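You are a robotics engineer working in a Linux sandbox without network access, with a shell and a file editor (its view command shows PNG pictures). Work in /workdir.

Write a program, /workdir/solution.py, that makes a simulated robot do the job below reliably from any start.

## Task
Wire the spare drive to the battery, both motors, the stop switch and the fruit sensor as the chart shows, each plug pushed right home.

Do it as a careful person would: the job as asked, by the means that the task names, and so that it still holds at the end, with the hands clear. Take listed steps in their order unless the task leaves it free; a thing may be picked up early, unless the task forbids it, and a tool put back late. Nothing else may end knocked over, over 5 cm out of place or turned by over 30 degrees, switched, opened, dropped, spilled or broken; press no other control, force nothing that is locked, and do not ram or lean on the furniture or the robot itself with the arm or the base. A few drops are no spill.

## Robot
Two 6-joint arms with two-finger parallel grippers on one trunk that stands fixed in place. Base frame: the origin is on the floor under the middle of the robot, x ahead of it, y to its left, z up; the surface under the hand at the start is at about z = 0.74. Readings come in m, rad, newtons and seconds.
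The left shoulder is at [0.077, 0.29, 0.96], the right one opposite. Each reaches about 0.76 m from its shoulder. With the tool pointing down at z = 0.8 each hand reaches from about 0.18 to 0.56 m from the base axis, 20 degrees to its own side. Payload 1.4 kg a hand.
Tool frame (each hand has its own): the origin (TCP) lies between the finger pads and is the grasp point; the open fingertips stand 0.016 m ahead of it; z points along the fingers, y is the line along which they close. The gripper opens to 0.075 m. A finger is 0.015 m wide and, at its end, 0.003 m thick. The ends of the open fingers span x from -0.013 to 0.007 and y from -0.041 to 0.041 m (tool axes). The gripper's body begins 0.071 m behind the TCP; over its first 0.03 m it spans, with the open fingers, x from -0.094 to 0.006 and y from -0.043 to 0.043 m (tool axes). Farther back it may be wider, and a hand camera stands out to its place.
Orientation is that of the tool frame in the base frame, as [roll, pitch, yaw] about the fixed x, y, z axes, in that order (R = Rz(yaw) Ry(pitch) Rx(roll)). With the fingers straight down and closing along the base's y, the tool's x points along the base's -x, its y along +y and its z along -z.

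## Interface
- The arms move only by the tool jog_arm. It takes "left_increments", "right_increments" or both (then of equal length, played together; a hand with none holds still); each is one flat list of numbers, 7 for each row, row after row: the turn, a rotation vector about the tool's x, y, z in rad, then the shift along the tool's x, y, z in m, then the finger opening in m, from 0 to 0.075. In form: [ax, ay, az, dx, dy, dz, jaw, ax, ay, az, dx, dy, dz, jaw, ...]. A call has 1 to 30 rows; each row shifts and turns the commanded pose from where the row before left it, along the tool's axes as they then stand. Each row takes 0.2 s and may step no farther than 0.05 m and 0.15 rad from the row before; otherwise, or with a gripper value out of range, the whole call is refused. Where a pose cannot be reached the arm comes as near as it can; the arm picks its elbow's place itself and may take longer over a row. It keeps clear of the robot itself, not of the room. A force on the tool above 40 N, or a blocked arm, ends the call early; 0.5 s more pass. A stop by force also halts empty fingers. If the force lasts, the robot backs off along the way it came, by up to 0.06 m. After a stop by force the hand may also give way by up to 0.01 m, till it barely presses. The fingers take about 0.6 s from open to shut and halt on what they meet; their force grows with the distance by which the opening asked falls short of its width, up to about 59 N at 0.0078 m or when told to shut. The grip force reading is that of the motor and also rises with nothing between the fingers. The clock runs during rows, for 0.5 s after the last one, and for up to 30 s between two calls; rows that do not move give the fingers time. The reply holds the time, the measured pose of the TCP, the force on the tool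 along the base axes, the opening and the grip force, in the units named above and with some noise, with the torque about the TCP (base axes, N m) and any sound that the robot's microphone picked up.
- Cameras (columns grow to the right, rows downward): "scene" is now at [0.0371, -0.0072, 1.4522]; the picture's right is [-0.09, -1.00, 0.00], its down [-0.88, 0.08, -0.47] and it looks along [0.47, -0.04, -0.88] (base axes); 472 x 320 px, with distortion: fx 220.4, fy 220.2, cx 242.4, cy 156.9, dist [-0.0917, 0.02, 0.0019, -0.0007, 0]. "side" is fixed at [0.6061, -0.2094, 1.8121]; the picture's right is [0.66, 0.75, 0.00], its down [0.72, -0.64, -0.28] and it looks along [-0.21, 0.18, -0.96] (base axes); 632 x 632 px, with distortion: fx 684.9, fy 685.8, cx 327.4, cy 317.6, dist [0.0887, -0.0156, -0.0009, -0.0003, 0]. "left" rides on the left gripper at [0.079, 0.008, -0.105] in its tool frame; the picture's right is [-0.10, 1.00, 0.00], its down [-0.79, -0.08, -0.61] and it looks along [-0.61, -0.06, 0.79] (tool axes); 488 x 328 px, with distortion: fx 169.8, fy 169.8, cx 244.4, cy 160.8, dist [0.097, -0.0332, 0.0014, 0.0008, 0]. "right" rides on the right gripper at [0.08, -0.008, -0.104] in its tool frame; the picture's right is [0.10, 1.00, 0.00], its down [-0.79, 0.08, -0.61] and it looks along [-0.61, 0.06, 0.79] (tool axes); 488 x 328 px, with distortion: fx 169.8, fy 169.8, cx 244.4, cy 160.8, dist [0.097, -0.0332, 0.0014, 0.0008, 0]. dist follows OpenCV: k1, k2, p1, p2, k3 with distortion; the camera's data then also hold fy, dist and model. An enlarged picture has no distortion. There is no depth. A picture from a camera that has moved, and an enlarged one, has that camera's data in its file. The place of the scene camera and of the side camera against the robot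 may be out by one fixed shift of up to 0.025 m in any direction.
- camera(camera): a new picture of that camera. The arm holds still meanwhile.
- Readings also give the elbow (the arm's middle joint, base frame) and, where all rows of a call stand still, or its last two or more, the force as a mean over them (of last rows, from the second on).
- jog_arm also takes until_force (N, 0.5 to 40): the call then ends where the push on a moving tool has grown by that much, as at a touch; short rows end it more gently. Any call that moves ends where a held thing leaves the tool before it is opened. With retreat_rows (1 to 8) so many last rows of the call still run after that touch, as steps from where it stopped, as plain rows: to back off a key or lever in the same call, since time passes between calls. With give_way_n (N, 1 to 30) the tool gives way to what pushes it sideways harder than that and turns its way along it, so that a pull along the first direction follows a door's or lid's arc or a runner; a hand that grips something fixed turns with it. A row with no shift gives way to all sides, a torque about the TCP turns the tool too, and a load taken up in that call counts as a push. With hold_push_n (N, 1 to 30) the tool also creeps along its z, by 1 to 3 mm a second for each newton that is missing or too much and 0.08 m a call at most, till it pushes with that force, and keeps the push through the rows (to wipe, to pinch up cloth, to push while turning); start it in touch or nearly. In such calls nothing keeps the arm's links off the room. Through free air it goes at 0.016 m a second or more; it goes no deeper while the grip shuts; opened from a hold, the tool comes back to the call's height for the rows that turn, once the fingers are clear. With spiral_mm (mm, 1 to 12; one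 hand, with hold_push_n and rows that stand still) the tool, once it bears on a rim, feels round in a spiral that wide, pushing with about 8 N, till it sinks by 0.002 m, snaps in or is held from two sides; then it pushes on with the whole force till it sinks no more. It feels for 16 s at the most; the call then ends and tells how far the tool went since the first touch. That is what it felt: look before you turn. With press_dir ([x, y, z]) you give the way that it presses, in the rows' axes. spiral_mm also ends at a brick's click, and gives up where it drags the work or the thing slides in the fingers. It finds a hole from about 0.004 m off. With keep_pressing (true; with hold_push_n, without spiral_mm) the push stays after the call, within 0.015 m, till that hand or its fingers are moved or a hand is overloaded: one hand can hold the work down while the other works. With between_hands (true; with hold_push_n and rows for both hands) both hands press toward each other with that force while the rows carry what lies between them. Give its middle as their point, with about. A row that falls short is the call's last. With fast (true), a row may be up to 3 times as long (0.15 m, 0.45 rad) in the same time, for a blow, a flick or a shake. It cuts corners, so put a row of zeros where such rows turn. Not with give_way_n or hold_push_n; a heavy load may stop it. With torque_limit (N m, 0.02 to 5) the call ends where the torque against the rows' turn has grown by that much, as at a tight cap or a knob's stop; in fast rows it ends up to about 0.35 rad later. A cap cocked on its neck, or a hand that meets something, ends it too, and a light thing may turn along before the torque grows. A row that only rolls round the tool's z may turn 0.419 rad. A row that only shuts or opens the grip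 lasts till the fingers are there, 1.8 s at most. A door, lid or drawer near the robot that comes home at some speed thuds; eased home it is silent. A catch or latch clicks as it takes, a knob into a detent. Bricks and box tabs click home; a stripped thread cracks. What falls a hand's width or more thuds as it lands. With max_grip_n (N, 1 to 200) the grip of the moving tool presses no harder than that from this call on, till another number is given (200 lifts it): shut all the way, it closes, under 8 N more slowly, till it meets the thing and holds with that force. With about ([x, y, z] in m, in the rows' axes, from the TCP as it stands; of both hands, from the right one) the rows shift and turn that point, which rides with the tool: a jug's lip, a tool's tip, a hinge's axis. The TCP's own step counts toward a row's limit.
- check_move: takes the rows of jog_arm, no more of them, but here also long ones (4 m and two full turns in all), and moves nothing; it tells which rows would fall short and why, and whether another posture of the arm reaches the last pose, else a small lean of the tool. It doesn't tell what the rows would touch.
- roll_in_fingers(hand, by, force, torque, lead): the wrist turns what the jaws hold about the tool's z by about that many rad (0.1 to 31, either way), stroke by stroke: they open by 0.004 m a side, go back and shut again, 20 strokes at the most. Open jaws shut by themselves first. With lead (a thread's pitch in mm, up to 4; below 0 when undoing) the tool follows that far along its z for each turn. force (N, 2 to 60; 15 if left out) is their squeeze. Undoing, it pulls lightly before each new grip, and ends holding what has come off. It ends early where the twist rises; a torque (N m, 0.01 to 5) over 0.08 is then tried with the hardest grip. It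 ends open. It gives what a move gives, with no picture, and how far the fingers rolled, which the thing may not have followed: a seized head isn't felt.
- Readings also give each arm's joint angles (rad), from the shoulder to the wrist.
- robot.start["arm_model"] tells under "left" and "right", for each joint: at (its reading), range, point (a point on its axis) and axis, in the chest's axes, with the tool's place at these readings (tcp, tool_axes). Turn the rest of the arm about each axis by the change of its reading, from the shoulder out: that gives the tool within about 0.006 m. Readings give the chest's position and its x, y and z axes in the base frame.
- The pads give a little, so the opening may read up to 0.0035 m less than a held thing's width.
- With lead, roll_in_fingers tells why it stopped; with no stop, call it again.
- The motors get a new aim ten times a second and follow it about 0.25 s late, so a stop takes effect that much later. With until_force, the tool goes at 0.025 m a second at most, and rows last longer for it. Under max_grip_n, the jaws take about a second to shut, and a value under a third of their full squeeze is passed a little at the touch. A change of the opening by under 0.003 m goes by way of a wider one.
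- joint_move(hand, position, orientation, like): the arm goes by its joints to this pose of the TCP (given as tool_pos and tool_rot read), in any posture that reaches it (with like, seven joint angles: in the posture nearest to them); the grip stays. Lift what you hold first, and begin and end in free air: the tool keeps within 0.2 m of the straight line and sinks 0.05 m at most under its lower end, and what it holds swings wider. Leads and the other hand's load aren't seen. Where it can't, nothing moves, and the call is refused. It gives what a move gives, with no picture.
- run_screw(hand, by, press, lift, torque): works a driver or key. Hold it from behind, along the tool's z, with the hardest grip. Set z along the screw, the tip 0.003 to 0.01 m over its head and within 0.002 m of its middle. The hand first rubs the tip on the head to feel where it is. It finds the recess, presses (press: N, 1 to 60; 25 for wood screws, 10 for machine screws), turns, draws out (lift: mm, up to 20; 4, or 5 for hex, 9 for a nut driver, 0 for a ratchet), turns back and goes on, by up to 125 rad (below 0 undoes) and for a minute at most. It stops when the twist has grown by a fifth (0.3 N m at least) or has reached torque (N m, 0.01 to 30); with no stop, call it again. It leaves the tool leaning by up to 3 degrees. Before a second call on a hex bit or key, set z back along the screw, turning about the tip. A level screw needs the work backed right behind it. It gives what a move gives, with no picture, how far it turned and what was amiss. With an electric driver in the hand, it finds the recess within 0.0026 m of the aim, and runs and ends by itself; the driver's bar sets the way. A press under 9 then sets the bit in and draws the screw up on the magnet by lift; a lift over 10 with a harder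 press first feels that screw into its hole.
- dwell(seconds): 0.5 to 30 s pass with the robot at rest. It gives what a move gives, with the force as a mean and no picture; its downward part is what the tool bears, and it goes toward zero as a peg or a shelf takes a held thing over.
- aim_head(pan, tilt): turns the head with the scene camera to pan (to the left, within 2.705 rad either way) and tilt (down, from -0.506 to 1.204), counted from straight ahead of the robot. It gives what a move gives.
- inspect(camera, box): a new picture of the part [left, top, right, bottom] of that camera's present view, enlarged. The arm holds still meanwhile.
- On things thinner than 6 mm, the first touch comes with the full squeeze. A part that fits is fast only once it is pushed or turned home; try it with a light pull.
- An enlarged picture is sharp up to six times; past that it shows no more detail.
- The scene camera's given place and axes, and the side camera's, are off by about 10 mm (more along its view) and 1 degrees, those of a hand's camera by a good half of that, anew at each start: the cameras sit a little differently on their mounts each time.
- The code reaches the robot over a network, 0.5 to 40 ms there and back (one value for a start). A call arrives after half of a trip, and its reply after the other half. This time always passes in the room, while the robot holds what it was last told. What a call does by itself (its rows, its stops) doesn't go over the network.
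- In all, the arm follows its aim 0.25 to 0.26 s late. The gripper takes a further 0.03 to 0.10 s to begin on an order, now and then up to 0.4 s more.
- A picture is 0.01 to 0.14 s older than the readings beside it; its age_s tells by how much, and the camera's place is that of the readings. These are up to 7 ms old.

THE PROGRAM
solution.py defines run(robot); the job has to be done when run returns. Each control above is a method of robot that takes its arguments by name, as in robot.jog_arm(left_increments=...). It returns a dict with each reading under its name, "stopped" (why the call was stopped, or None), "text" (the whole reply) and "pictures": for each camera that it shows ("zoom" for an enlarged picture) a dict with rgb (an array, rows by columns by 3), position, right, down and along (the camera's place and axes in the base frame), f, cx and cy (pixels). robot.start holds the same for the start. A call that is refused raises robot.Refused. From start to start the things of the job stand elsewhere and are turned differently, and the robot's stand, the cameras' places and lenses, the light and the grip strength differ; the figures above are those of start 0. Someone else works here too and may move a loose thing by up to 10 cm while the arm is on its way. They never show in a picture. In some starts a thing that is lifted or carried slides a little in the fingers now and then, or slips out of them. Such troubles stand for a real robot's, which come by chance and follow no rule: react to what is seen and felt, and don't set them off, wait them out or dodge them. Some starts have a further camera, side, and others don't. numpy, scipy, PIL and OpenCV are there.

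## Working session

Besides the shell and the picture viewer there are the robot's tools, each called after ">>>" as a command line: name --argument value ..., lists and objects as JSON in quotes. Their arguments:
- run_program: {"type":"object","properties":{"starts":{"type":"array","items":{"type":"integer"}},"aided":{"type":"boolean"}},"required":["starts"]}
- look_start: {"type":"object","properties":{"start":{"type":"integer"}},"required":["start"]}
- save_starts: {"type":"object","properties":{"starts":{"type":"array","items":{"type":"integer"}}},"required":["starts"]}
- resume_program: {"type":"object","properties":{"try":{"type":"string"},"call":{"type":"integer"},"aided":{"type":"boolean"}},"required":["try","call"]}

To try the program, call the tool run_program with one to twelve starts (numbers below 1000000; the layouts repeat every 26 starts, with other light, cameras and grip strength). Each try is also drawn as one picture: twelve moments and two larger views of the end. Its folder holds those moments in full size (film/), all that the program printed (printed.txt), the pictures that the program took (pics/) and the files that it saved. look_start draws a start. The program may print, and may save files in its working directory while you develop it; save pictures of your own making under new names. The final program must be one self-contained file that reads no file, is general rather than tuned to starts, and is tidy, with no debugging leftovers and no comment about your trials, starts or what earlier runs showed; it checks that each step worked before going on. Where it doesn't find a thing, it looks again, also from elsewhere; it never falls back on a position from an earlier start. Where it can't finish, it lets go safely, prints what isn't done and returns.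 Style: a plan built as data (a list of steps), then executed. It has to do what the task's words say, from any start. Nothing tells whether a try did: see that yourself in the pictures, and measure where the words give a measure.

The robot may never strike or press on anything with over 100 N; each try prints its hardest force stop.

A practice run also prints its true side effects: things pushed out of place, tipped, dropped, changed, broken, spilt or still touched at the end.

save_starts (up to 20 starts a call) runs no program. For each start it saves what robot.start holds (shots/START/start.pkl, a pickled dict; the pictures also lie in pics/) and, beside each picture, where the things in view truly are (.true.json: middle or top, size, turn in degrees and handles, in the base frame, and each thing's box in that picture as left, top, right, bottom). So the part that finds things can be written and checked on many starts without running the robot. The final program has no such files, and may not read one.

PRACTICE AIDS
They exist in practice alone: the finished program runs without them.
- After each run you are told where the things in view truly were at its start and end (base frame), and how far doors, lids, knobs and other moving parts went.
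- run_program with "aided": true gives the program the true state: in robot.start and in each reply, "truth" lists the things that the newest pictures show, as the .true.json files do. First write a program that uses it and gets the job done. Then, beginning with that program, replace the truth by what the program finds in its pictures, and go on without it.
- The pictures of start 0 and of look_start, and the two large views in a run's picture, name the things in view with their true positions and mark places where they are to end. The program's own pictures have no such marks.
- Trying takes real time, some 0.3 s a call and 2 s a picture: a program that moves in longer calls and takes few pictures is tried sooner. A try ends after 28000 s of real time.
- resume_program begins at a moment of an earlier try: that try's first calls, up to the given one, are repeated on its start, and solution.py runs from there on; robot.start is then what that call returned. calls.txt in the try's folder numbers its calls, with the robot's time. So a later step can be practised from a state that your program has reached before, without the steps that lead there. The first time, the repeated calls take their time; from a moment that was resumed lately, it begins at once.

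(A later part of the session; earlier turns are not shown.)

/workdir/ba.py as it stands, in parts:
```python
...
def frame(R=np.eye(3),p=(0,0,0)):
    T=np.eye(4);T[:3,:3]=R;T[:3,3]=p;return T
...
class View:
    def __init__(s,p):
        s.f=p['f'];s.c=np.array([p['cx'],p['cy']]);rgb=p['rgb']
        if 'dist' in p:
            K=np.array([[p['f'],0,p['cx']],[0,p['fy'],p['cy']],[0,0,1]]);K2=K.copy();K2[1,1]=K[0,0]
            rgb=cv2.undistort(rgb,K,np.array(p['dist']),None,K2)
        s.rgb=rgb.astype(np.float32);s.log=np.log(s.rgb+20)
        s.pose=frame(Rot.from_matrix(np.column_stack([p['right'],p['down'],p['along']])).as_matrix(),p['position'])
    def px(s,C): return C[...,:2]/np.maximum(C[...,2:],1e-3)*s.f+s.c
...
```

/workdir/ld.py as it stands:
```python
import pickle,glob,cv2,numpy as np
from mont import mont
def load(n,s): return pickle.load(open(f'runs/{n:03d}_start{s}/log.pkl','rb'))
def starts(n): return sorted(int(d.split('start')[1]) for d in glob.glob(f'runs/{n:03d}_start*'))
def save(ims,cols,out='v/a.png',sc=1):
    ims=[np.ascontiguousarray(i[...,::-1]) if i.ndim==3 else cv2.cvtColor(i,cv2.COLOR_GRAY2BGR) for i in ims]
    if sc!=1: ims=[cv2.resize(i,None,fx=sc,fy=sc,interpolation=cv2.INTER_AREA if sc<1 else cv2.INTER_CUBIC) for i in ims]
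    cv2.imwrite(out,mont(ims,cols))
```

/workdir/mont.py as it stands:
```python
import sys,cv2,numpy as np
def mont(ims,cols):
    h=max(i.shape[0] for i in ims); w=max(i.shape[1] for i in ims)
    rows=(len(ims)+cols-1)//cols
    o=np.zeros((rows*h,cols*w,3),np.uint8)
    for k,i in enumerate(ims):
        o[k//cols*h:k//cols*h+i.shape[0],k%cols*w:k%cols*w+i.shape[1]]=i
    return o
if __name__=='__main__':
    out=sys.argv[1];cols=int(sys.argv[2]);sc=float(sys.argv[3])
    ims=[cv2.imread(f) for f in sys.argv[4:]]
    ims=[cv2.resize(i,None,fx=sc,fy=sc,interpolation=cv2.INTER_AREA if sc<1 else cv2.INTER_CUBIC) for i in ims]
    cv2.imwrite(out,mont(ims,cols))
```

```bash
cd /workdir; cat > src/a_head.py <<'E'
"""Wires the packer drive to the battery, both motors, the stop switch and the fruit sensor.

Places are given in the bench frame: its origin is on the table under the drive's middle port,
x points into the fronts of the units, y to the left along their row and z up. A pose is a 4 x 4
matrix. A plug's frame has its origin in the middle of its body and x along its pin.
"""
from collections import namedtuple
from itertools import product

import cv2
import numpy as np
from scipy.optimize import least_squares
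from scipy.spatial.transform import Rotation

# ---------------------------------------------------------------- the job and its parts

# The wiring chart: lead, port of the drive, unit.
CHART = [
    ("red", "POWER port", "battery"),
    ("blue", "X port", "X motor"),
    ("yellow", "Y port", "Y motor"),
    ("white", "STOP port", "stop switch"),
    ("green", "SENSOR port", "fruit sensor"),
]

# The units, screwed down in one row. `top` is the box of what stands on a unit: x, half width, z.
Unit = namedtuple("Unit", "y width height depth rgb top")
BATTERY = Unit(0.320, 0.110, 0.078, 0.070, (75, 75, 82), (0.000, 0.055, 0.100))
X_MOTOR = Unit(0.198, 0.070, 0.074, 0.069, (150, 143, 130), (0.005, 0.029, 0.140))
DRIVE = Unit(0.000, 0.2595, 0.079, 0.072, (42, 40, 46), (0.030, 0.125, 0.092))
Y_MOTOR = X_MOTOR._replace(y=-0.198)
STOP = Unit(-0.295, 0.062, 0.074, 0.060, (200, 155, 20), (0.008, 0.022, 0.105))
SENSOR = Unit(-0.385, 0.056, 0.074, 0.050, (35, 75, 140), (0.015, 0.010, 0.120))
UNITS = [BATTERY, X_MOTOR, DRIVE, Y_MOTOR, STOP, SENSOR]
UNIT_ROUNDING = 0.0035
TABLE_RGB = (190, 172, 140)
TABLE_Z = 0.74

Socket = namedtuple("Socket", "unit place")
SOCKETS = {name: Socket(unit, np.array([0.0, unit.y + y, 0.040])) for name, unit, y in [
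    ("battery", BATTERY, 0), ("X motor", X_MOTOR, 0), ("POWER port", DRIVE, 0.10),
    ("X port", DRIVE, 0.05), ("Y port", DRIVE, 0), ("STOP port", DRIVE, -0.05),
    ("SENSOR port", DRIVE, -0.10), ("Y motor", Y_MOTOR, 0), ("stop switch", STOP, 0),
    ("fruit sensor", SENSOR, 0)]}
HOLE_RADIUS, RIM_RADIUS = 0.0033, 0.0039

# ---------------------------------------------------------------- geometry

inv = np.linalg.inv
norm = np.linalg.norm


def pose(rotation=np.eye(3), place=(0, 0, 0)):
    result = np.eye(4)
    result[:3, :3], result[:3, 3] = rotation, place
    return result


def turn(x=0.0, y=0.0, z=0.0):
    return pose(Rotation.from_rotvec([x, y, z]).as_matrix())


def shift(x=0.0, y=0.0, z=0.0):
    return pose(place=(x, y, z))


def nudge(six):
    """The pose for a rotation vector followed by a shift."""
    return pose(Rotation.from_rotvec(six[:3]).as_matrix(), six[3:6])


def gap(first, second):
    """What leads from one pose to another, in the axes of the first: the inverse of nudge."""
    step = inv(first) @ second
    return np.r_[Rotation.from_matrix(step[:3, :3]).as_rotvec(), step[:3, 3]]


def apply(frame, points):
    return np.asarray(points) @ frame[:3, :3].T + frame[:3, 3]


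def unit_length(vectors):
    return vectors / norm(vectors, axis=-1, keepdims=True)


def spread(radians, metres):
    return np.r_[np.broadcast_to(radians, 3), np.broadcast_to(metres, 3)]


def fit_pose(start, misfit, prior, doubt, outlier):
    """The pose near `start` with the least misfit; `prior` is trusted within `doubt`."""
    def residuals(six):
        trial = start @ nudge(six)
        errors = misfit(trial)
        softened = outlier * np.sign(errors) * np.sqrt(np.log1p((errors / outlier) ** 2))
        return np.r_[softened, gap(prior, trial) / doubt]

    found = least_squares(residuals, np.zeros(6), x_scale=spread(1.0, 0.1), max_nfev=25)
    return start @ nudge(found.x)

E
cat > src/b_view.py <<'E'

# ---------------------------------------------------------------- pictures

def sample(image, pixels):
    """The image at an array of pixel places with two or more leading axes."""
    grid = pixels.astype(np.float32).reshape(len(pixels), -1, 2)
    values = cv2.remap(image, grid, None, cv2.INTER_LINEAR, borderMode=cv2.BORDER_REPLICATE)
    return values.reshape(pixels.shape[:-1] + image.shape[2:])


def peak_offset(before, at, after):
    """Where between its neighbours a sampled peak truly lies."""
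    return np.clip(0.5 * (before - after) / np.minimum(before - 2 * at + after, -1e-9), -1, 1)


class View:
    """An enlarged picture, which is free of distortion. `blind` marks what the gripper hides."""

    def __init__(self, picture):
        self.rgb = picture["rgb"].astype(np.float32)
        self.f = picture["f"]
        self.centre = np.array([picture["cx"], picture["cy"]])
        axes = np.column_stack([picture["right"], picture["down"], picture["along"]])
        self.told_pose = pose(Rotation.from_matrix(axes).as_matrix(), picture["position"])
        self.blind = np.zeros(self.rgb.shape[:2], np.uint8)

    def pixels(self, points):
        """Projects points given in the camera's frame."""
        return points[..., :2] / np.maximum(points[..., 2:], 1e-3) * self.f + self.centre

    def rays(self, pixels):
        flat = (np.asarray(pixels, float) - self.centre) / self.f
        return np.concatenate([flat, np.ones_like(flat[..., :1])], axis=-1)

    def shows(self, pixels, margin=2):
        size = np.array(self.rgb.shape[1::-1]) - 1
        within = ((pixels > margin) & (pixels < size - margin)).all(axis=-1)
        column, row = np.moveaxis(np.clip(pixels, 0, size).astype(int), -1, 0)
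        return within & (self.blind[row, column] == 0)

    def mask_out(self, points, margin):
        """Marks the outline of these camera-frame points as hidden; `margin` is an angle."""
        points = np.column_stack([points[:, :2], np.maximum(points[:, 2], 0.01)])
        outline = cv2.convexHull(np.clip(self.pixels(points), -8000, 8000).astype(np.int32))
        cv2.fillConvexPoly(self.blind, outline, 1)
        cv2.polylines(self.blind, [outline], True, 1, int(2 * margin * self.f) + 1)

    def edges(self, pixels, normals, reach):
        """How far along each normal the strongest edge near each pixel lies, and its strength."""
        steps = np.arange(-reach - 1, reach + 1.01, 0.5)
        across = steps[None, :, None, None] * normals[:, None, None]
        along = np.arange(-2, 3)[None, None, :, None] * (normals[:, ::-1] * [1, -1])[:, None, None]
        profile = sample(self.rgb, pixels[:, None, None] + across + along).mean(axis=2)
        profile /= profile.mean(axis=(1, 2), keepdims=True) + 30
        slope, steps = norm(profile[:, 2:] - profile[:, :-2], axis=-1), steps[1:-1]
        best = np.argmax(slope * np.exp(-0.5 * (steps / reach) ** 2), axis=1)
        best = np.clip(best, 1, len(steps) - 2)
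        around = [slope[np.arange(len(best)), best + k] for k in (-1, 0, 1)]
        return steps[best] + 0.5 * peak_offset(*around), around[1]

E
cat > src/c_row.py <<'E'

# ---------------------------------------------------------------- finding the row of units

def unit_boxes():
    """Low and high corners of the units, followed by those of what stands on them."""
    low = [(0, u.y - u.width / 2, 0) for u in UNITS]
    high = [(u.depth, u.y + u.width / 2, u.height) for u in UNITS]
    low += [(u.top[0], u.y - u.top[1], u.height) for u in UNITS]
    high += [(u.depth, u.y + u.top[1], u.top[2]) for u in UNITS]
    return np.array(low), np.array(high)


def colour_spots():
    """Points on the units' fronts and on the table round them, with their usual log colour."""
    spots = []
    for unit in UNITS:
        across = unit.y + np.linspace(-1, 1, int(unit.width / 0.009)) * (unit.width / 2 - 0.004)
        spots += [((0, y, z), unit.rgb) for y in across for z in (0.005, 0.016, 0.03, 0.05, 0.069)]
        spots += [((x, y, 0), TABLE_RGB) for y in across for x in (-0.006, -0.02)]
        spots += [((x, unit.y + side * (unit.width / 2 + 0.012), 0), TABLE_RGB)
                  for side in (-1, 1) for x in (-0.006, 0, 0.006)]
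    places, colours = zip(*spots)
    return np.array(places), np.log(np.array(colours) + 20.0)


def rounded_edges():
    """Points on the axes of the units' upright and lower edges, their two faces, and the unit."""
    edges = []
    for index, unit in enumerate(UNITS):
        low, size = BOX_LOW[index], BOX_HIGH[index] - BOX_LOW[index]
        for axis, sides in product(range(3), product((0, 1), repeat=2)):
            others = [k for k in range(3) if k != axis]
            if axis != 2 and sides[1] == 1:
                continue
            faces = np.eye(3)[others] * (2 * np.array(sides)[:, None] - 1)
            for along in np.arange(0.006, size[axis] - 0.005, 0.005):
                place = low - UNIT_ROUNDING * faces.sum(axis=0)
                place[others] += size[others] * sides
                place[axis] += along
                edges.append((place, *faces, index))
    return [np.array(column) for column in zip(*edges)]


BOX_LOW, BOX_HIGH = unit_boxes()
SPOT_PLACES, SPOT_COLOURS = colour_spots()
EDGE_PLACES, EDGE_FACE_A, EDGE_FACE_B, EDGE_UNIT = rounded_edges()

# Points of the bench, each seen `offset` along `normal` in a picture of focal length 1.
Sightings = namedtuple("Sightings", "points normals offsets weights")


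def match_colours(view, camera, doubt):
    """Rough camera pose: the one within `doubt` (bench axes) at which the row's colours fit."""
    random = np.random.default_rng(0)
    image = cv2.GaussianBlur(np.log(view.rgb + 20), (0, 0), 1.5)
    eye = camera[:3, 3]
    trials = random.standard_normal((4000, 6))
    for _ in range(8):
        turns = Rotation.from_rotvec(trials[:, :3] * doubt[:3]).as_matrix() @ camera[:3, :3]
        pixels = view.pixels((SPOT_PLACES - eye - (trials[:, 3:] * doubt[3:])[:, None]) @ turns)
        seen = view.shows(pixels)
        count = seen.sum(axis=1)
        errors = (sample(image, pixels) - SPOT_COLOURS) * seen[..., None]
        errors -= errors.sum(axis=1, keepdims=True) / np.maximum(count, 1)[:, None, None]
        costs = (np.minimum(norm(errors, axis=-1), 0.8) * seen).sum(axis=1)
        costs = (costs + 0.8 * 20) / (count + 20) + 0.002 * (trials ** 2).sum(axis=1)
        best = trials[np.argsort(costs)[:40]]
        trials = random.multivariate_normal(best[:10].mean(axis=0), 1.3 * np.cov(best.T), 800)
    six = best[:10].mean(axis=0) * doubt
    return pose(turn(*six[:3])[:3, :3] @ camera[:3, :3], eye + six[3:])


def find_socket(view, camera, name, reach):
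    """The ray (camera frame) to a socket's rim, sought within `reach` of its place, or None."""
    unit, place = SOCKETS[name]
    cell = 0.0002
    half, small = int((0.0055 + reach) / cell), int(0.0055 / cell)
    steps = np.arange(-half, half + 1) * cell
    front = place + np.stack(np.broadcast_arrays(0, steps[None], steps[:, None]), axis=-1)
    pixels = view.pixels(apply(inv(camera), front))
    if not view.shows(pixels[half, half], margin=0.004 * view.f / norm(place - camera[:3, 3])):
        return None
    radius = np.hypot(*np.meshgrid(*[np.arange(-small, small + 1) * cell] * 2))
    pattern = np.select([radius < HOLE_RADIUS, radius < RIM_RADIUS], [45, 150], np.mean(unit.rgb))
    blur = 0.7 / norm(pixels[[half, half + 1], [half + 1, half]] - pixels[half, half], axis=1)
    pattern = cv2.GaussianBlur(pattern.astype(np.float32), (0, 0), blur[0], sigmaY=blur[1])
    scores = cv2.matchTemplate(sample(view.rgb.mean(axis=2), pixels), pattern, cv2.TM_CCOEFF_NORMED)
    _, score, _, (column, row) = cv2.minMaxLoc(scores)
    if score < 0.6 or not 0 < min(column, row) <= max(column, row) < len(scores) - 1:
        return None
    y = column + peak_offset(*scores[row, column - 1:column + 2]) + small - half
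    z = row + peak_offset(*scores[row - 1:row + 2, column]) + small - half
    found = apply(inv(camera), place + [0, y * cell, z * cell])
    return found / found[2]


def sight_sockets(view, camera, names, reach):
    rays = {name: find_socket(view, camera, name, reach) for name in names}
    rays = {name: ray for name, ray in rays.items() if ray is not None}
    points = np.array([SOCKETS[name].place for name in rays for _ in "uv"]).reshape(-1, 3)
    offsets = np.array([ray[:2] for ray in rays.values()]).ravel()
    weights = np.full(len(offsets), view.f / 0.25)
    return Sightings(points, np.tile(np.eye(2), (len(rays), 1)), offsets, weights), set(rays)


def sight_outlines(view, camera, reach):
    """Measures those edges of the units that stand out against the table or the background."""
    eye, to_camera = camera[:3, 3], inv(camera)
    sight = EDGE_PLACES - eye
    tangents = np.cross(EDGE_FACE_A, EDGE_FACE_B)
    outward = unit_length(np.cross(tangents, sight))
    outward *= np.sign((outward * (EDGE_FACE_A + EDGE_FACE_B)).sum(axis=1))[:, None]
    points = EDGE_PLACES + UNIT_ROUNDING * outward
    on_outline = (sight * EDGE_FACE_A).sum(axis=1) * (sight * EDGE_FACE_B).sum(axis=1) < 0
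    ends = [(corner[:, None] - eye) / (points - eye) for corner in (BOX_LOW - 1e-3, BOX_HIGH + 1e-3)]
    crossed = np.minimum(*ends).max(axis=-1) < np.maximum(*ends).min(axis=-1)
    crossed[EDGE_UNIT, np.arange(len(points))] = False
    reach = max(2.0, reach * view.f / norm(eye[[0, 2]]))
    pixels = view.pixels(apply(to_camera, points))
    keep = on_outline & ~crossed.any(axis=0) & view.shows(pixels, reach + 4)
    if not keep.any():
        return Sightings(np.zeros((0, 3)), np.zeros((0, 2)), np.zeros(0), np.zeros(0))
    points, pixels = points[keep], pixels[keep]
    along = view.pixels(apply(to_camera, points + 1e-3 * tangents[keep])) - pixels
    normals = unit_length(along)[:, ::-1] * [1, -1]
    distances, strengths = view.edges(pixels, normals, reach)
    offsets = (view.rays(pixels)[:, :2] * normals).sum(axis=1) + distances / view.f
    return Sightings(points, normals, offsets, (strengths > 0.05) * view.f / 0.8)


def locate_camera(views, camera, prior, doubt, names, reaches):
    """Camera pose from the sockets `names` and the units' edges, and the sockets that fit it."""
    for socket_reach, edge_reach in reaches:
        parts = [sight_sockets(view, camera, names, socket_reach)[0] for view in views]
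        if edge_reach:
            parts += [sight_outlines(view, camera, edge_reach) for view in views]
        seen = Sightings(*map(np.concatenate, zip(*parts)))

        def misfit(trial):
            points = apply(inv(trial), seen.points)
            along = (points[:, :2] / points[:, 2:] * seen.normals).sum(axis=1)
            return (along - seen.offsets) * seen.weights

        camera = fit_pose(camera, misfit, prior, doubt, outlier=socket_reach / 0.001)
    return camera, set().union(*[sight_sockets(view, camera, names, 0.001)[1] for view in views])


WIDE_SEARCH = [(0.010, 0), (0.006, 0.004), (0.003, 0.0025), (0.002, 0.0015)]
NEAR_SEARCH = [(0.005, 0), (0.003, 0.002), (0.002, 0.0015)]

E
cat > dev.py <<'E'
import glob,pickle,time
exec(''.join(open(f).read() for f in sorted(glob.glob('/workdir/src/[a-g]_*.py'))))
from ld import *
np.set_printoptions(precision=4, suppress=True, linewidth=170)
def mkview(p):
    p=dict(p)
    if 'dist' in p:
        K=np.array([[p['f'],0,p['cx']],[0,p['fy'],p['cy']],[0,0,1]]);K2=K.copy();K2[1,1]=K[0,0]
        v0=cv2.undistort(np.full(p['rgb'].shape[:2],255,np.uint8),K,np.array(p['dist']),None,K2)
        p['rgb']=cv2.undistort(p['rgb'],K,np.array(p['dist']),None,K2)
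        v=View(p);v.blind[cv2.erode(v0,np.ones((9,9)))<255]=1;return v
    return View(p)
def toolpose(st,side): return pose(Rotation.from_euler('xyz',st[side+'_tool_rot']).as_matrix(),st[side+'_tool_pos'])
def maskfingers(v,jaw,mount):
    parts=[[(x,s*(jaw/2+y),z) for x,y,z in [(.007,0,.016),(-.005,0,.016),(.007,.003,.016),(.008,.008,-.01),(.008,0,-.07),(-.07,0,-.06),(.008,.032,-.065),(-.07,.032,-.065)]] for s in(1,-1)]
    parts.append([(x,y,z) for x in(-.09,.008) for y in(-.07,.07) for z in(-.06,-.12)])
    for p in parts: v.mask_out(apply(inv(mount),p),0.02)
def drawrow(v,T):
    im=v.rgb.astype(np.uint8).copy();im[v.blind>0]//=2
    for p in v.pixels(apply(inv(T),sight_outlines(v,T,.002).points)): cv2.circle(im,tuple(int(round(a)) for a in p),0,(255,0,255),-1)
    for s in SOCKETS.values():
        p=v.pixels(apply(inv(T),s.place));cv2.circle(im,tuple(int(round(a)) for a in p),1,(0,255,0),-1)
    return im
def rdeg(A,B): return np.degrees(Rotation.from_matrix(A[:3,:3]@B[:3,:3].T).as_rotvec()).round(1)
E
cat > t1.py <<'E'
from dev import *
for s in starts(6):
    L=load(6,s)
    w=mkview([e for e in L if e['name']=='wide'][0]['pic'])
    t=time.time();T0=shift(-.53,0,-.74)@w.told_pose
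    T=match_colours(w,T0,np.array([.005,.005,.02,.04,.07,.01]))
    vs=[View(e['pic']) for e in L if e['name']=='row']
    T,n=locate_camera(vs,T,T0,spread(.03,1),SOCKETS,WIDE_SEARCH)
    B=w.told_pose@inv(T);print(s,B[:3,3],rdeg(B,np.eye(4)),len(n),time.time()-t)
    B=shift(*B[:2,3],.74)
    H=[e for e in L if e['name'].startswith('hand')]
    for a,z in zip(H[::2],H[1::2]):
        t=time.time();vs=[mkview(a['pic']),mkview(z['pic'])];mount=inv(toolpose(a['state'],a['cam']))@vs[0].told_pose
        for v in vs: maskfingers(v,.075,mount)
        T0=inv(B)@vs[0].told_pose
        T=match_colours(vs[0],T0,spread(.04,[.012,.015,.004]))
        T,n=locate_camera(vs,T,T0,spread(.04,[.015,.02,.006]),SOCKETS,WIDE_SEARCH)
        print('  ',a['cam'],len(n),rdeg(T,T0),((T[:3,3]-T0[:3,3])*1e3).round(1),'%.1f'%(time.time()-t))
E
python3 t1.py
```

```text
0 [0.471  0.0188 0.7544] [1.1 0.4 0.5] 10 0.7828259468078613
   left 4 [ 0.2  1.1 -1. ] [-7.4 23.1  4.8] 0.6
   left 6 [ 0.9  2.  -1.3] [-6.9 24.   6.5] 0.6
   left 5 [ 1.6  2.2 -1.3] [-6.5 26.3  5.4] 0.7
   right 3 [ 1.9  3.8 -1.1] [-1.4 24.9  6.5] 0.6
   right 5 [-0.7  3.4 -0.8] [-2.1 17.2  4.8] 0.7
   right 6 [-2.1  3.  -0.8] [-0.2 12.3  4.2] 0.6
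3 [ 0.4982 -0.1151  0.744 ] [-0.2 -0.8  0. ] 10 0.7483625411987305
   left 4 [ 0.4 -0.1 -1.5] [ 14.  -14.4   1.4] 0.6
   left 6 [ 0.4  0.4 -1.5] [ 13.8 -14.4   1.5] 0.6
   left 6 [ 0.5  0.8 -1.5] [ 13.9 -14.2   1.3] 0.6
   right 3 [ 2.   1.3 -1. ] [ 8.1 -3.2  1. ] 0.6
   right 5 [ 0.7  2.4 -0.4] [ 8.6 -8.8  3.8] 0.6
   right 7 [-0.5  2.6 -0.3] [  8.8 -12.7   4.2] 0.7
5 [0.5348 0.0079 0.7537] [-0.4 -1.1  0.8] 10 0.7917695045471191
   left 1 [ 1.4 -1.6 -0.5] [ 30.5  -7.1 -11.5] 0.6
   left 6 [ 0.1 -0.9  1.8] [-1.6  3.9 -4.8] 0.7
   left 6 [ 0.1 -1.   1.7] [-1.  5. -5.] 0.6
   right 3 [-3.3  2.3  2.6] [10.   8.6 -5.7] 0.6
   right 6 [-4.5  1.5  3.1] [11.3  4.5 -5.5] 0.6
   right 4 [-5.2  0.6  3.3] [12.4  1.3 -7.5] 0.6
12 [ 0.551  -0.013   0.7599] [ 0.3 -0.8 -0.3] 10 0.7537126541137695
   left 0 [ 6.4 -7.4  3. ] [ -8.  -21.2  -4. ] 0.6
   left 6 [ 3.4 -1.8 -3. ] [26.8 -8.8  2.2] 0.6
   left 5 [ 3.3 -1.8 -3.1] [26.5 -8.7  1.6] 0.6
   right 3 [-4.2 -2.2  2.4] [  1.7 -17.9   0.3] 0.6
   right 0 [-3.9  0.6 -1.2] [19.7 -0.4  6.1] 0.7
   right 5 [-2.2 -3.   2.9] [  1.8 -10.2  -0.2] 0.6
14 [0.5313 0.1235 0.7527] [0.8 0.  0.5] 10 0.75679612159729
   left 3 [-1.5 -1.   2.1] [-4.7 22.6  0.4] 0.6
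   left 5 [-1.6 -1.1  2. ] [-4.1 22.5  0.7] 0.6
   left 5 [-1.8 -0.8  1.6] [-3.8 20.9  1.8] 0.6
   right 3 [ 0.6 -0.3 -2.3] [-1.1 28.6 -0.9] 0.6
   right 6 [ 0.4 -0.8 -2.1] [-0.5 26.6 -2.7] 0.6
   right 5 [ 0.3 -0.2 -2. ] [ 0.5 25.9 -2.7] 0.6
17 [0.5479 0.1167 0.7448] [ 0.6 -0.8  0.7] 9 0.7681715488433838
   left 0 [-0.6 -3.9 -1.3] [  2.9  16.3 -11.7] 0.5
   left 3 [-0.1  0.7 -1.6] [11.1 18.3  3. ] 0.6
   left 4 [ 0.6  1.5 -2.1] [11.9 19.3  4.8] 0.6
   right 4 [ 0.9 -0.8 -1.4] [17.4 31.5 -6.9] 0.7
   right 5 [ 0.8 -0.2 -1.3] [17.9 30.5 -6.9] 0.7
   right 4 [ 0.8  0.2 -1.3] [18.2 31.1 -7.8] 0.6
```

```bash
cd /workdir && ls && ls src runs && cat src/a_head.py src/b_view.py
```

```text
ba.pkl
ba.py
ba2.pkl
ba2.py
base0.py
dev.py
exp1.py
exp2.py
exp3.py
exp4.py
exp5.py
geo1.py
kin.py
kinlib.py
ld.py
mont.py
pics
runs
shots
solution.py
src
start0
t1.py
v
runs:
003_start0
004_start0
005_start0
005_start5
005_start7
006_start0
006_start12
006_start14
006_start17
006_start3
006_start5
007_start0
008_start0

src:
a_head.py
b_view.py
c_row.py
"""Wires the packer drive to the battery, both motors, the stop switch and the fruit sensor.

Places are given in the bench frame: its origin is on the table under the drive's middle port,
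x points into the fronts of the units, y to the left along their row and z up. A pose is a 4 x 4
matrix. A plug's frame has its origin in the middle of its body and x along its pin.
"""
from collections import namedtuple
from itertools import product

import cv2
import numpy as np
from scipy.optimize import least_squares
from scipy.spatial.transform import Rotation

# ---------------------------------------------------------------- the job and its parts

# The wiring chart: lead, port of the drive, unit.
CHART = [
    ("red", "POWER port", "battery"),
    ("blue", "X port", "X motor"),
    ("yellow", "Y port", "Y motor"),
    ("white", "STOP port", "stop switch"),
    ("green", "SENSOR port", "fruit sensor"),
]

# The units, screwed down in one row. `top` is the box of what stands on a unit: x, half width, z.
Unit = namedtuple("Unit", "y width height depth rgb top")
BATTERY = Unit(0.320, 0.110, 0.078, 0.070, (75, 75, 82), (0.000, 0.055, 0.100))
X_MOTOR = Unit(0.198, 0.070, 0.074, 0.069, (150, 143, 130), (0.005, 0.029, 0.140))
DRIVE = Unit(0.000, 0.2595, 0.079, 0.072, (42, 40, 46), (0.030, 0.125, 0.092))
Y_MOTOR = X_MOTOR._replace(y=-0.198)
STOP = Unit(-0.295, 0.062, 0.074, 0.060, (200, 155, 20), (0.008, 0.022, 0.105))
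SENSOR = Unit(-0.385, 0.056, 0.074, 0.050, (35, 75, 140), (0.015, 0.010, 0.120))
UNITS = [BATTERY, X_MOTOR, DRIVE, Y_MOTOR, STOP, SENSOR]
UNIT_ROUNDING = 0.0035
TABLE_RGB = (190, 172, 140)
TABLE_Z = 0.74

Socket = namedtuple("Socket", "unit place")
SOCKETS = {name: Socket(unit, np.array([0.0, unit.y + y, 0.040])) for name, unit, y in [
    ("battery", BATTERY, 0), ("X motor", X_MOTOR, 0), ("POWER port", DRIVE, 0.10),
    ("X port", DRIVE, 0.05), ("Y port", DRIVE, 0), ("STOP port", DRIVE, -0.05),
    ("SENSOR port", DRIVE, -0.10), ("Y motor", Y_MOTOR, 0), ("stop switch", STOP, 0),
    ("fruit sensor", SENSOR, 0)]}
HOLE_RADIUS, RIM_RADIUS = 0.0033, 0.0039

# ---------------------------------------------------------------- geometry

inv = np.linalg.inv
norm = np.linalg.norm


def pose(rotation=np.eye(3), place=(0, 0, 0)):
    result = np.eye(4)
    result[:3, :3], result[:3, 3] = rotation, place
    return result


def turn(x=0.0, y=0.0, z=0.0):
    return pose(Rotation.from_rotvec([x, y, z]).as_matrix())


def shift(x=0.0, y=0.0, z=0.0):
    return pose(place=(x, y, z))


def nudge(six):
    """The pose for a rotation vector followed by a shift."""
    return pose(Rotation.from_rotvec(six[:3]).as_matrix(), six[3:6])


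def gap(first, second):
    """What leads from one pose to another, in the axes of the first: the inverse of nudge."""
    step = inv(first) @ second
    return np.r_[Rotation.from_matrix(step[:3, :3]).as_rotvec(), step[:3, 3]]


def apply(frame, points):
    return np.asarray(points) @ frame[:3, :3].T + frame[:3, 3]


def unit_length(vectors):
    return vectors / norm(vectors, axis=-1, keepdims=True)


def spread(radians, metres):
    return np.r_[np.broadcast_to(radians, 3), np.broadcast_to(metres, 3)]


def fit_pose(start, misfit, prior, doubt, outlier):
    """The pose near `start` with the least misfit; `prior` is trusted within `doubt`."""
    def residuals(six):
        trial = start @ nudge(six)
        errors = misfit(trial)
        softened = outlier * np.sign(errors) * np.sqrt(np.log1p((errors / outlier) ** 2))
        return np.r_[softened, gap(prior, trial) / doubt]

    found = least_squares(residuals, np.zeros(6), x_scale=spread(1.0, 0.1), max_nfev=25)
    return start @ nudge(found.x)


# ---------------------------------------------------------------- pictures

def sample(image, pixels):
    """The image at an array of pixel places with two or more leading axes."""
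    grid = pixels.astype(np.float32).reshape(len(pixels), -1, 2)
    values = cv2.remap(image, grid, None, cv2.INTER_LINEAR, borderMode=cv2.BORDER_REPLICATE)
    return values.reshape(pixels.shape[:-1] + image.shape[2:])


def peak_offset(before, at, after):
    """Where between its neighbours a sampled peak truly lies."""
    return np.clip(0.5 * (before - after) / np.minimum(before - 2 * at + after, -1e-9), -1, 1)


class View:
    """An enlarged picture, which is free of distortion. `blind` marks what the gripper hides."""

    def __init__(self, picture):
        self.rgb = picture["rgb"].astype(np.float32)
        self.f = picture["f"]
        self.centre = np.array([picture["cx"], picture["cy"]])
        axes = np.column_stack([picture["right"], picture["down"], picture["along"]])
        self.told_pose = pose(Rotation.from_matrix(axes).as_matrix(), picture["position"])
        self.blind = np.zeros(self.rgb.shape[:2], np.uint8)

    def pixels(self, points):
        """Projects points given in the camera's frame."""
        return points[..., :2] / np.maximum(points[..., 2:], 1e-3) * self.f + self.centre

    def rays(self, pixels):
        flat = (np.asarray(pixels, float) - self.centre) / self.f
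        return np.concatenate([flat, np.ones_like(flat[..., :1])], axis=-1)

    def shows(self, pixels, margin=2):
        size = np.array(self.rgb.shape[1::-1]) - 1
        within = ((pixels > margin) & (pixels < size - margin)).all(axis=-1)
        column, row = np.moveaxis(np.clip(pixels, 0, size).astype(int), -1, 0)
        return within & (self.blind[row, column] == 0)

    def mask_out(self, points, margin):
        """Marks the outline of these camera-frame points as hidden; `margin` is an angle."""
        points = np.column_stack([points[:, :2], np.maximum(points[:, 2], 0.01)])
        outline = cv2.convexHull(np.clip(self.pixels(points), -8000, 8000).astype(np.int32))
        cv2.fillConvexPoly(self.blind, outline, 1)
        cv2.polylines(self.blind, [outline], True, 1, int(2 * margin * self.f) + 1)

    def edges(self, pixels, normals, reach):
        """How far along each normal the strongest edge near each pixel lies, and its strength."""
        steps = np.arange(-reach - 1, reach + 1.01, 0.5)
        across = steps[None, :, None, None] * normals[:, None, None]
        along = np.arange(-2, 3)[None, None, :, None] * (normals[:, ::-1] * [1, -1])[:, None, None]
        profile = sample(self.rgb, pixels[:, None, None] + across + along).mean(axis=2)
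        profile /= profile.mean(axis=(1, 2), keepdims=True) + 30
        slope, steps = norm(profile[:, 2:] - profile[:, :-2], axis=-1), steps[1:-1]
        best = np.argmax(slope * np.exp(-0.5 * (steps / reach) ** 2), axis=1)
        best = np.clip(best, 1, len(steps) - 2)
        around = [slope[np.arange(len(best)), best + k] for k in (-1, 0, 1)]
        return steps[best] + 0.5 * peak_offset(*around), around[1]
```

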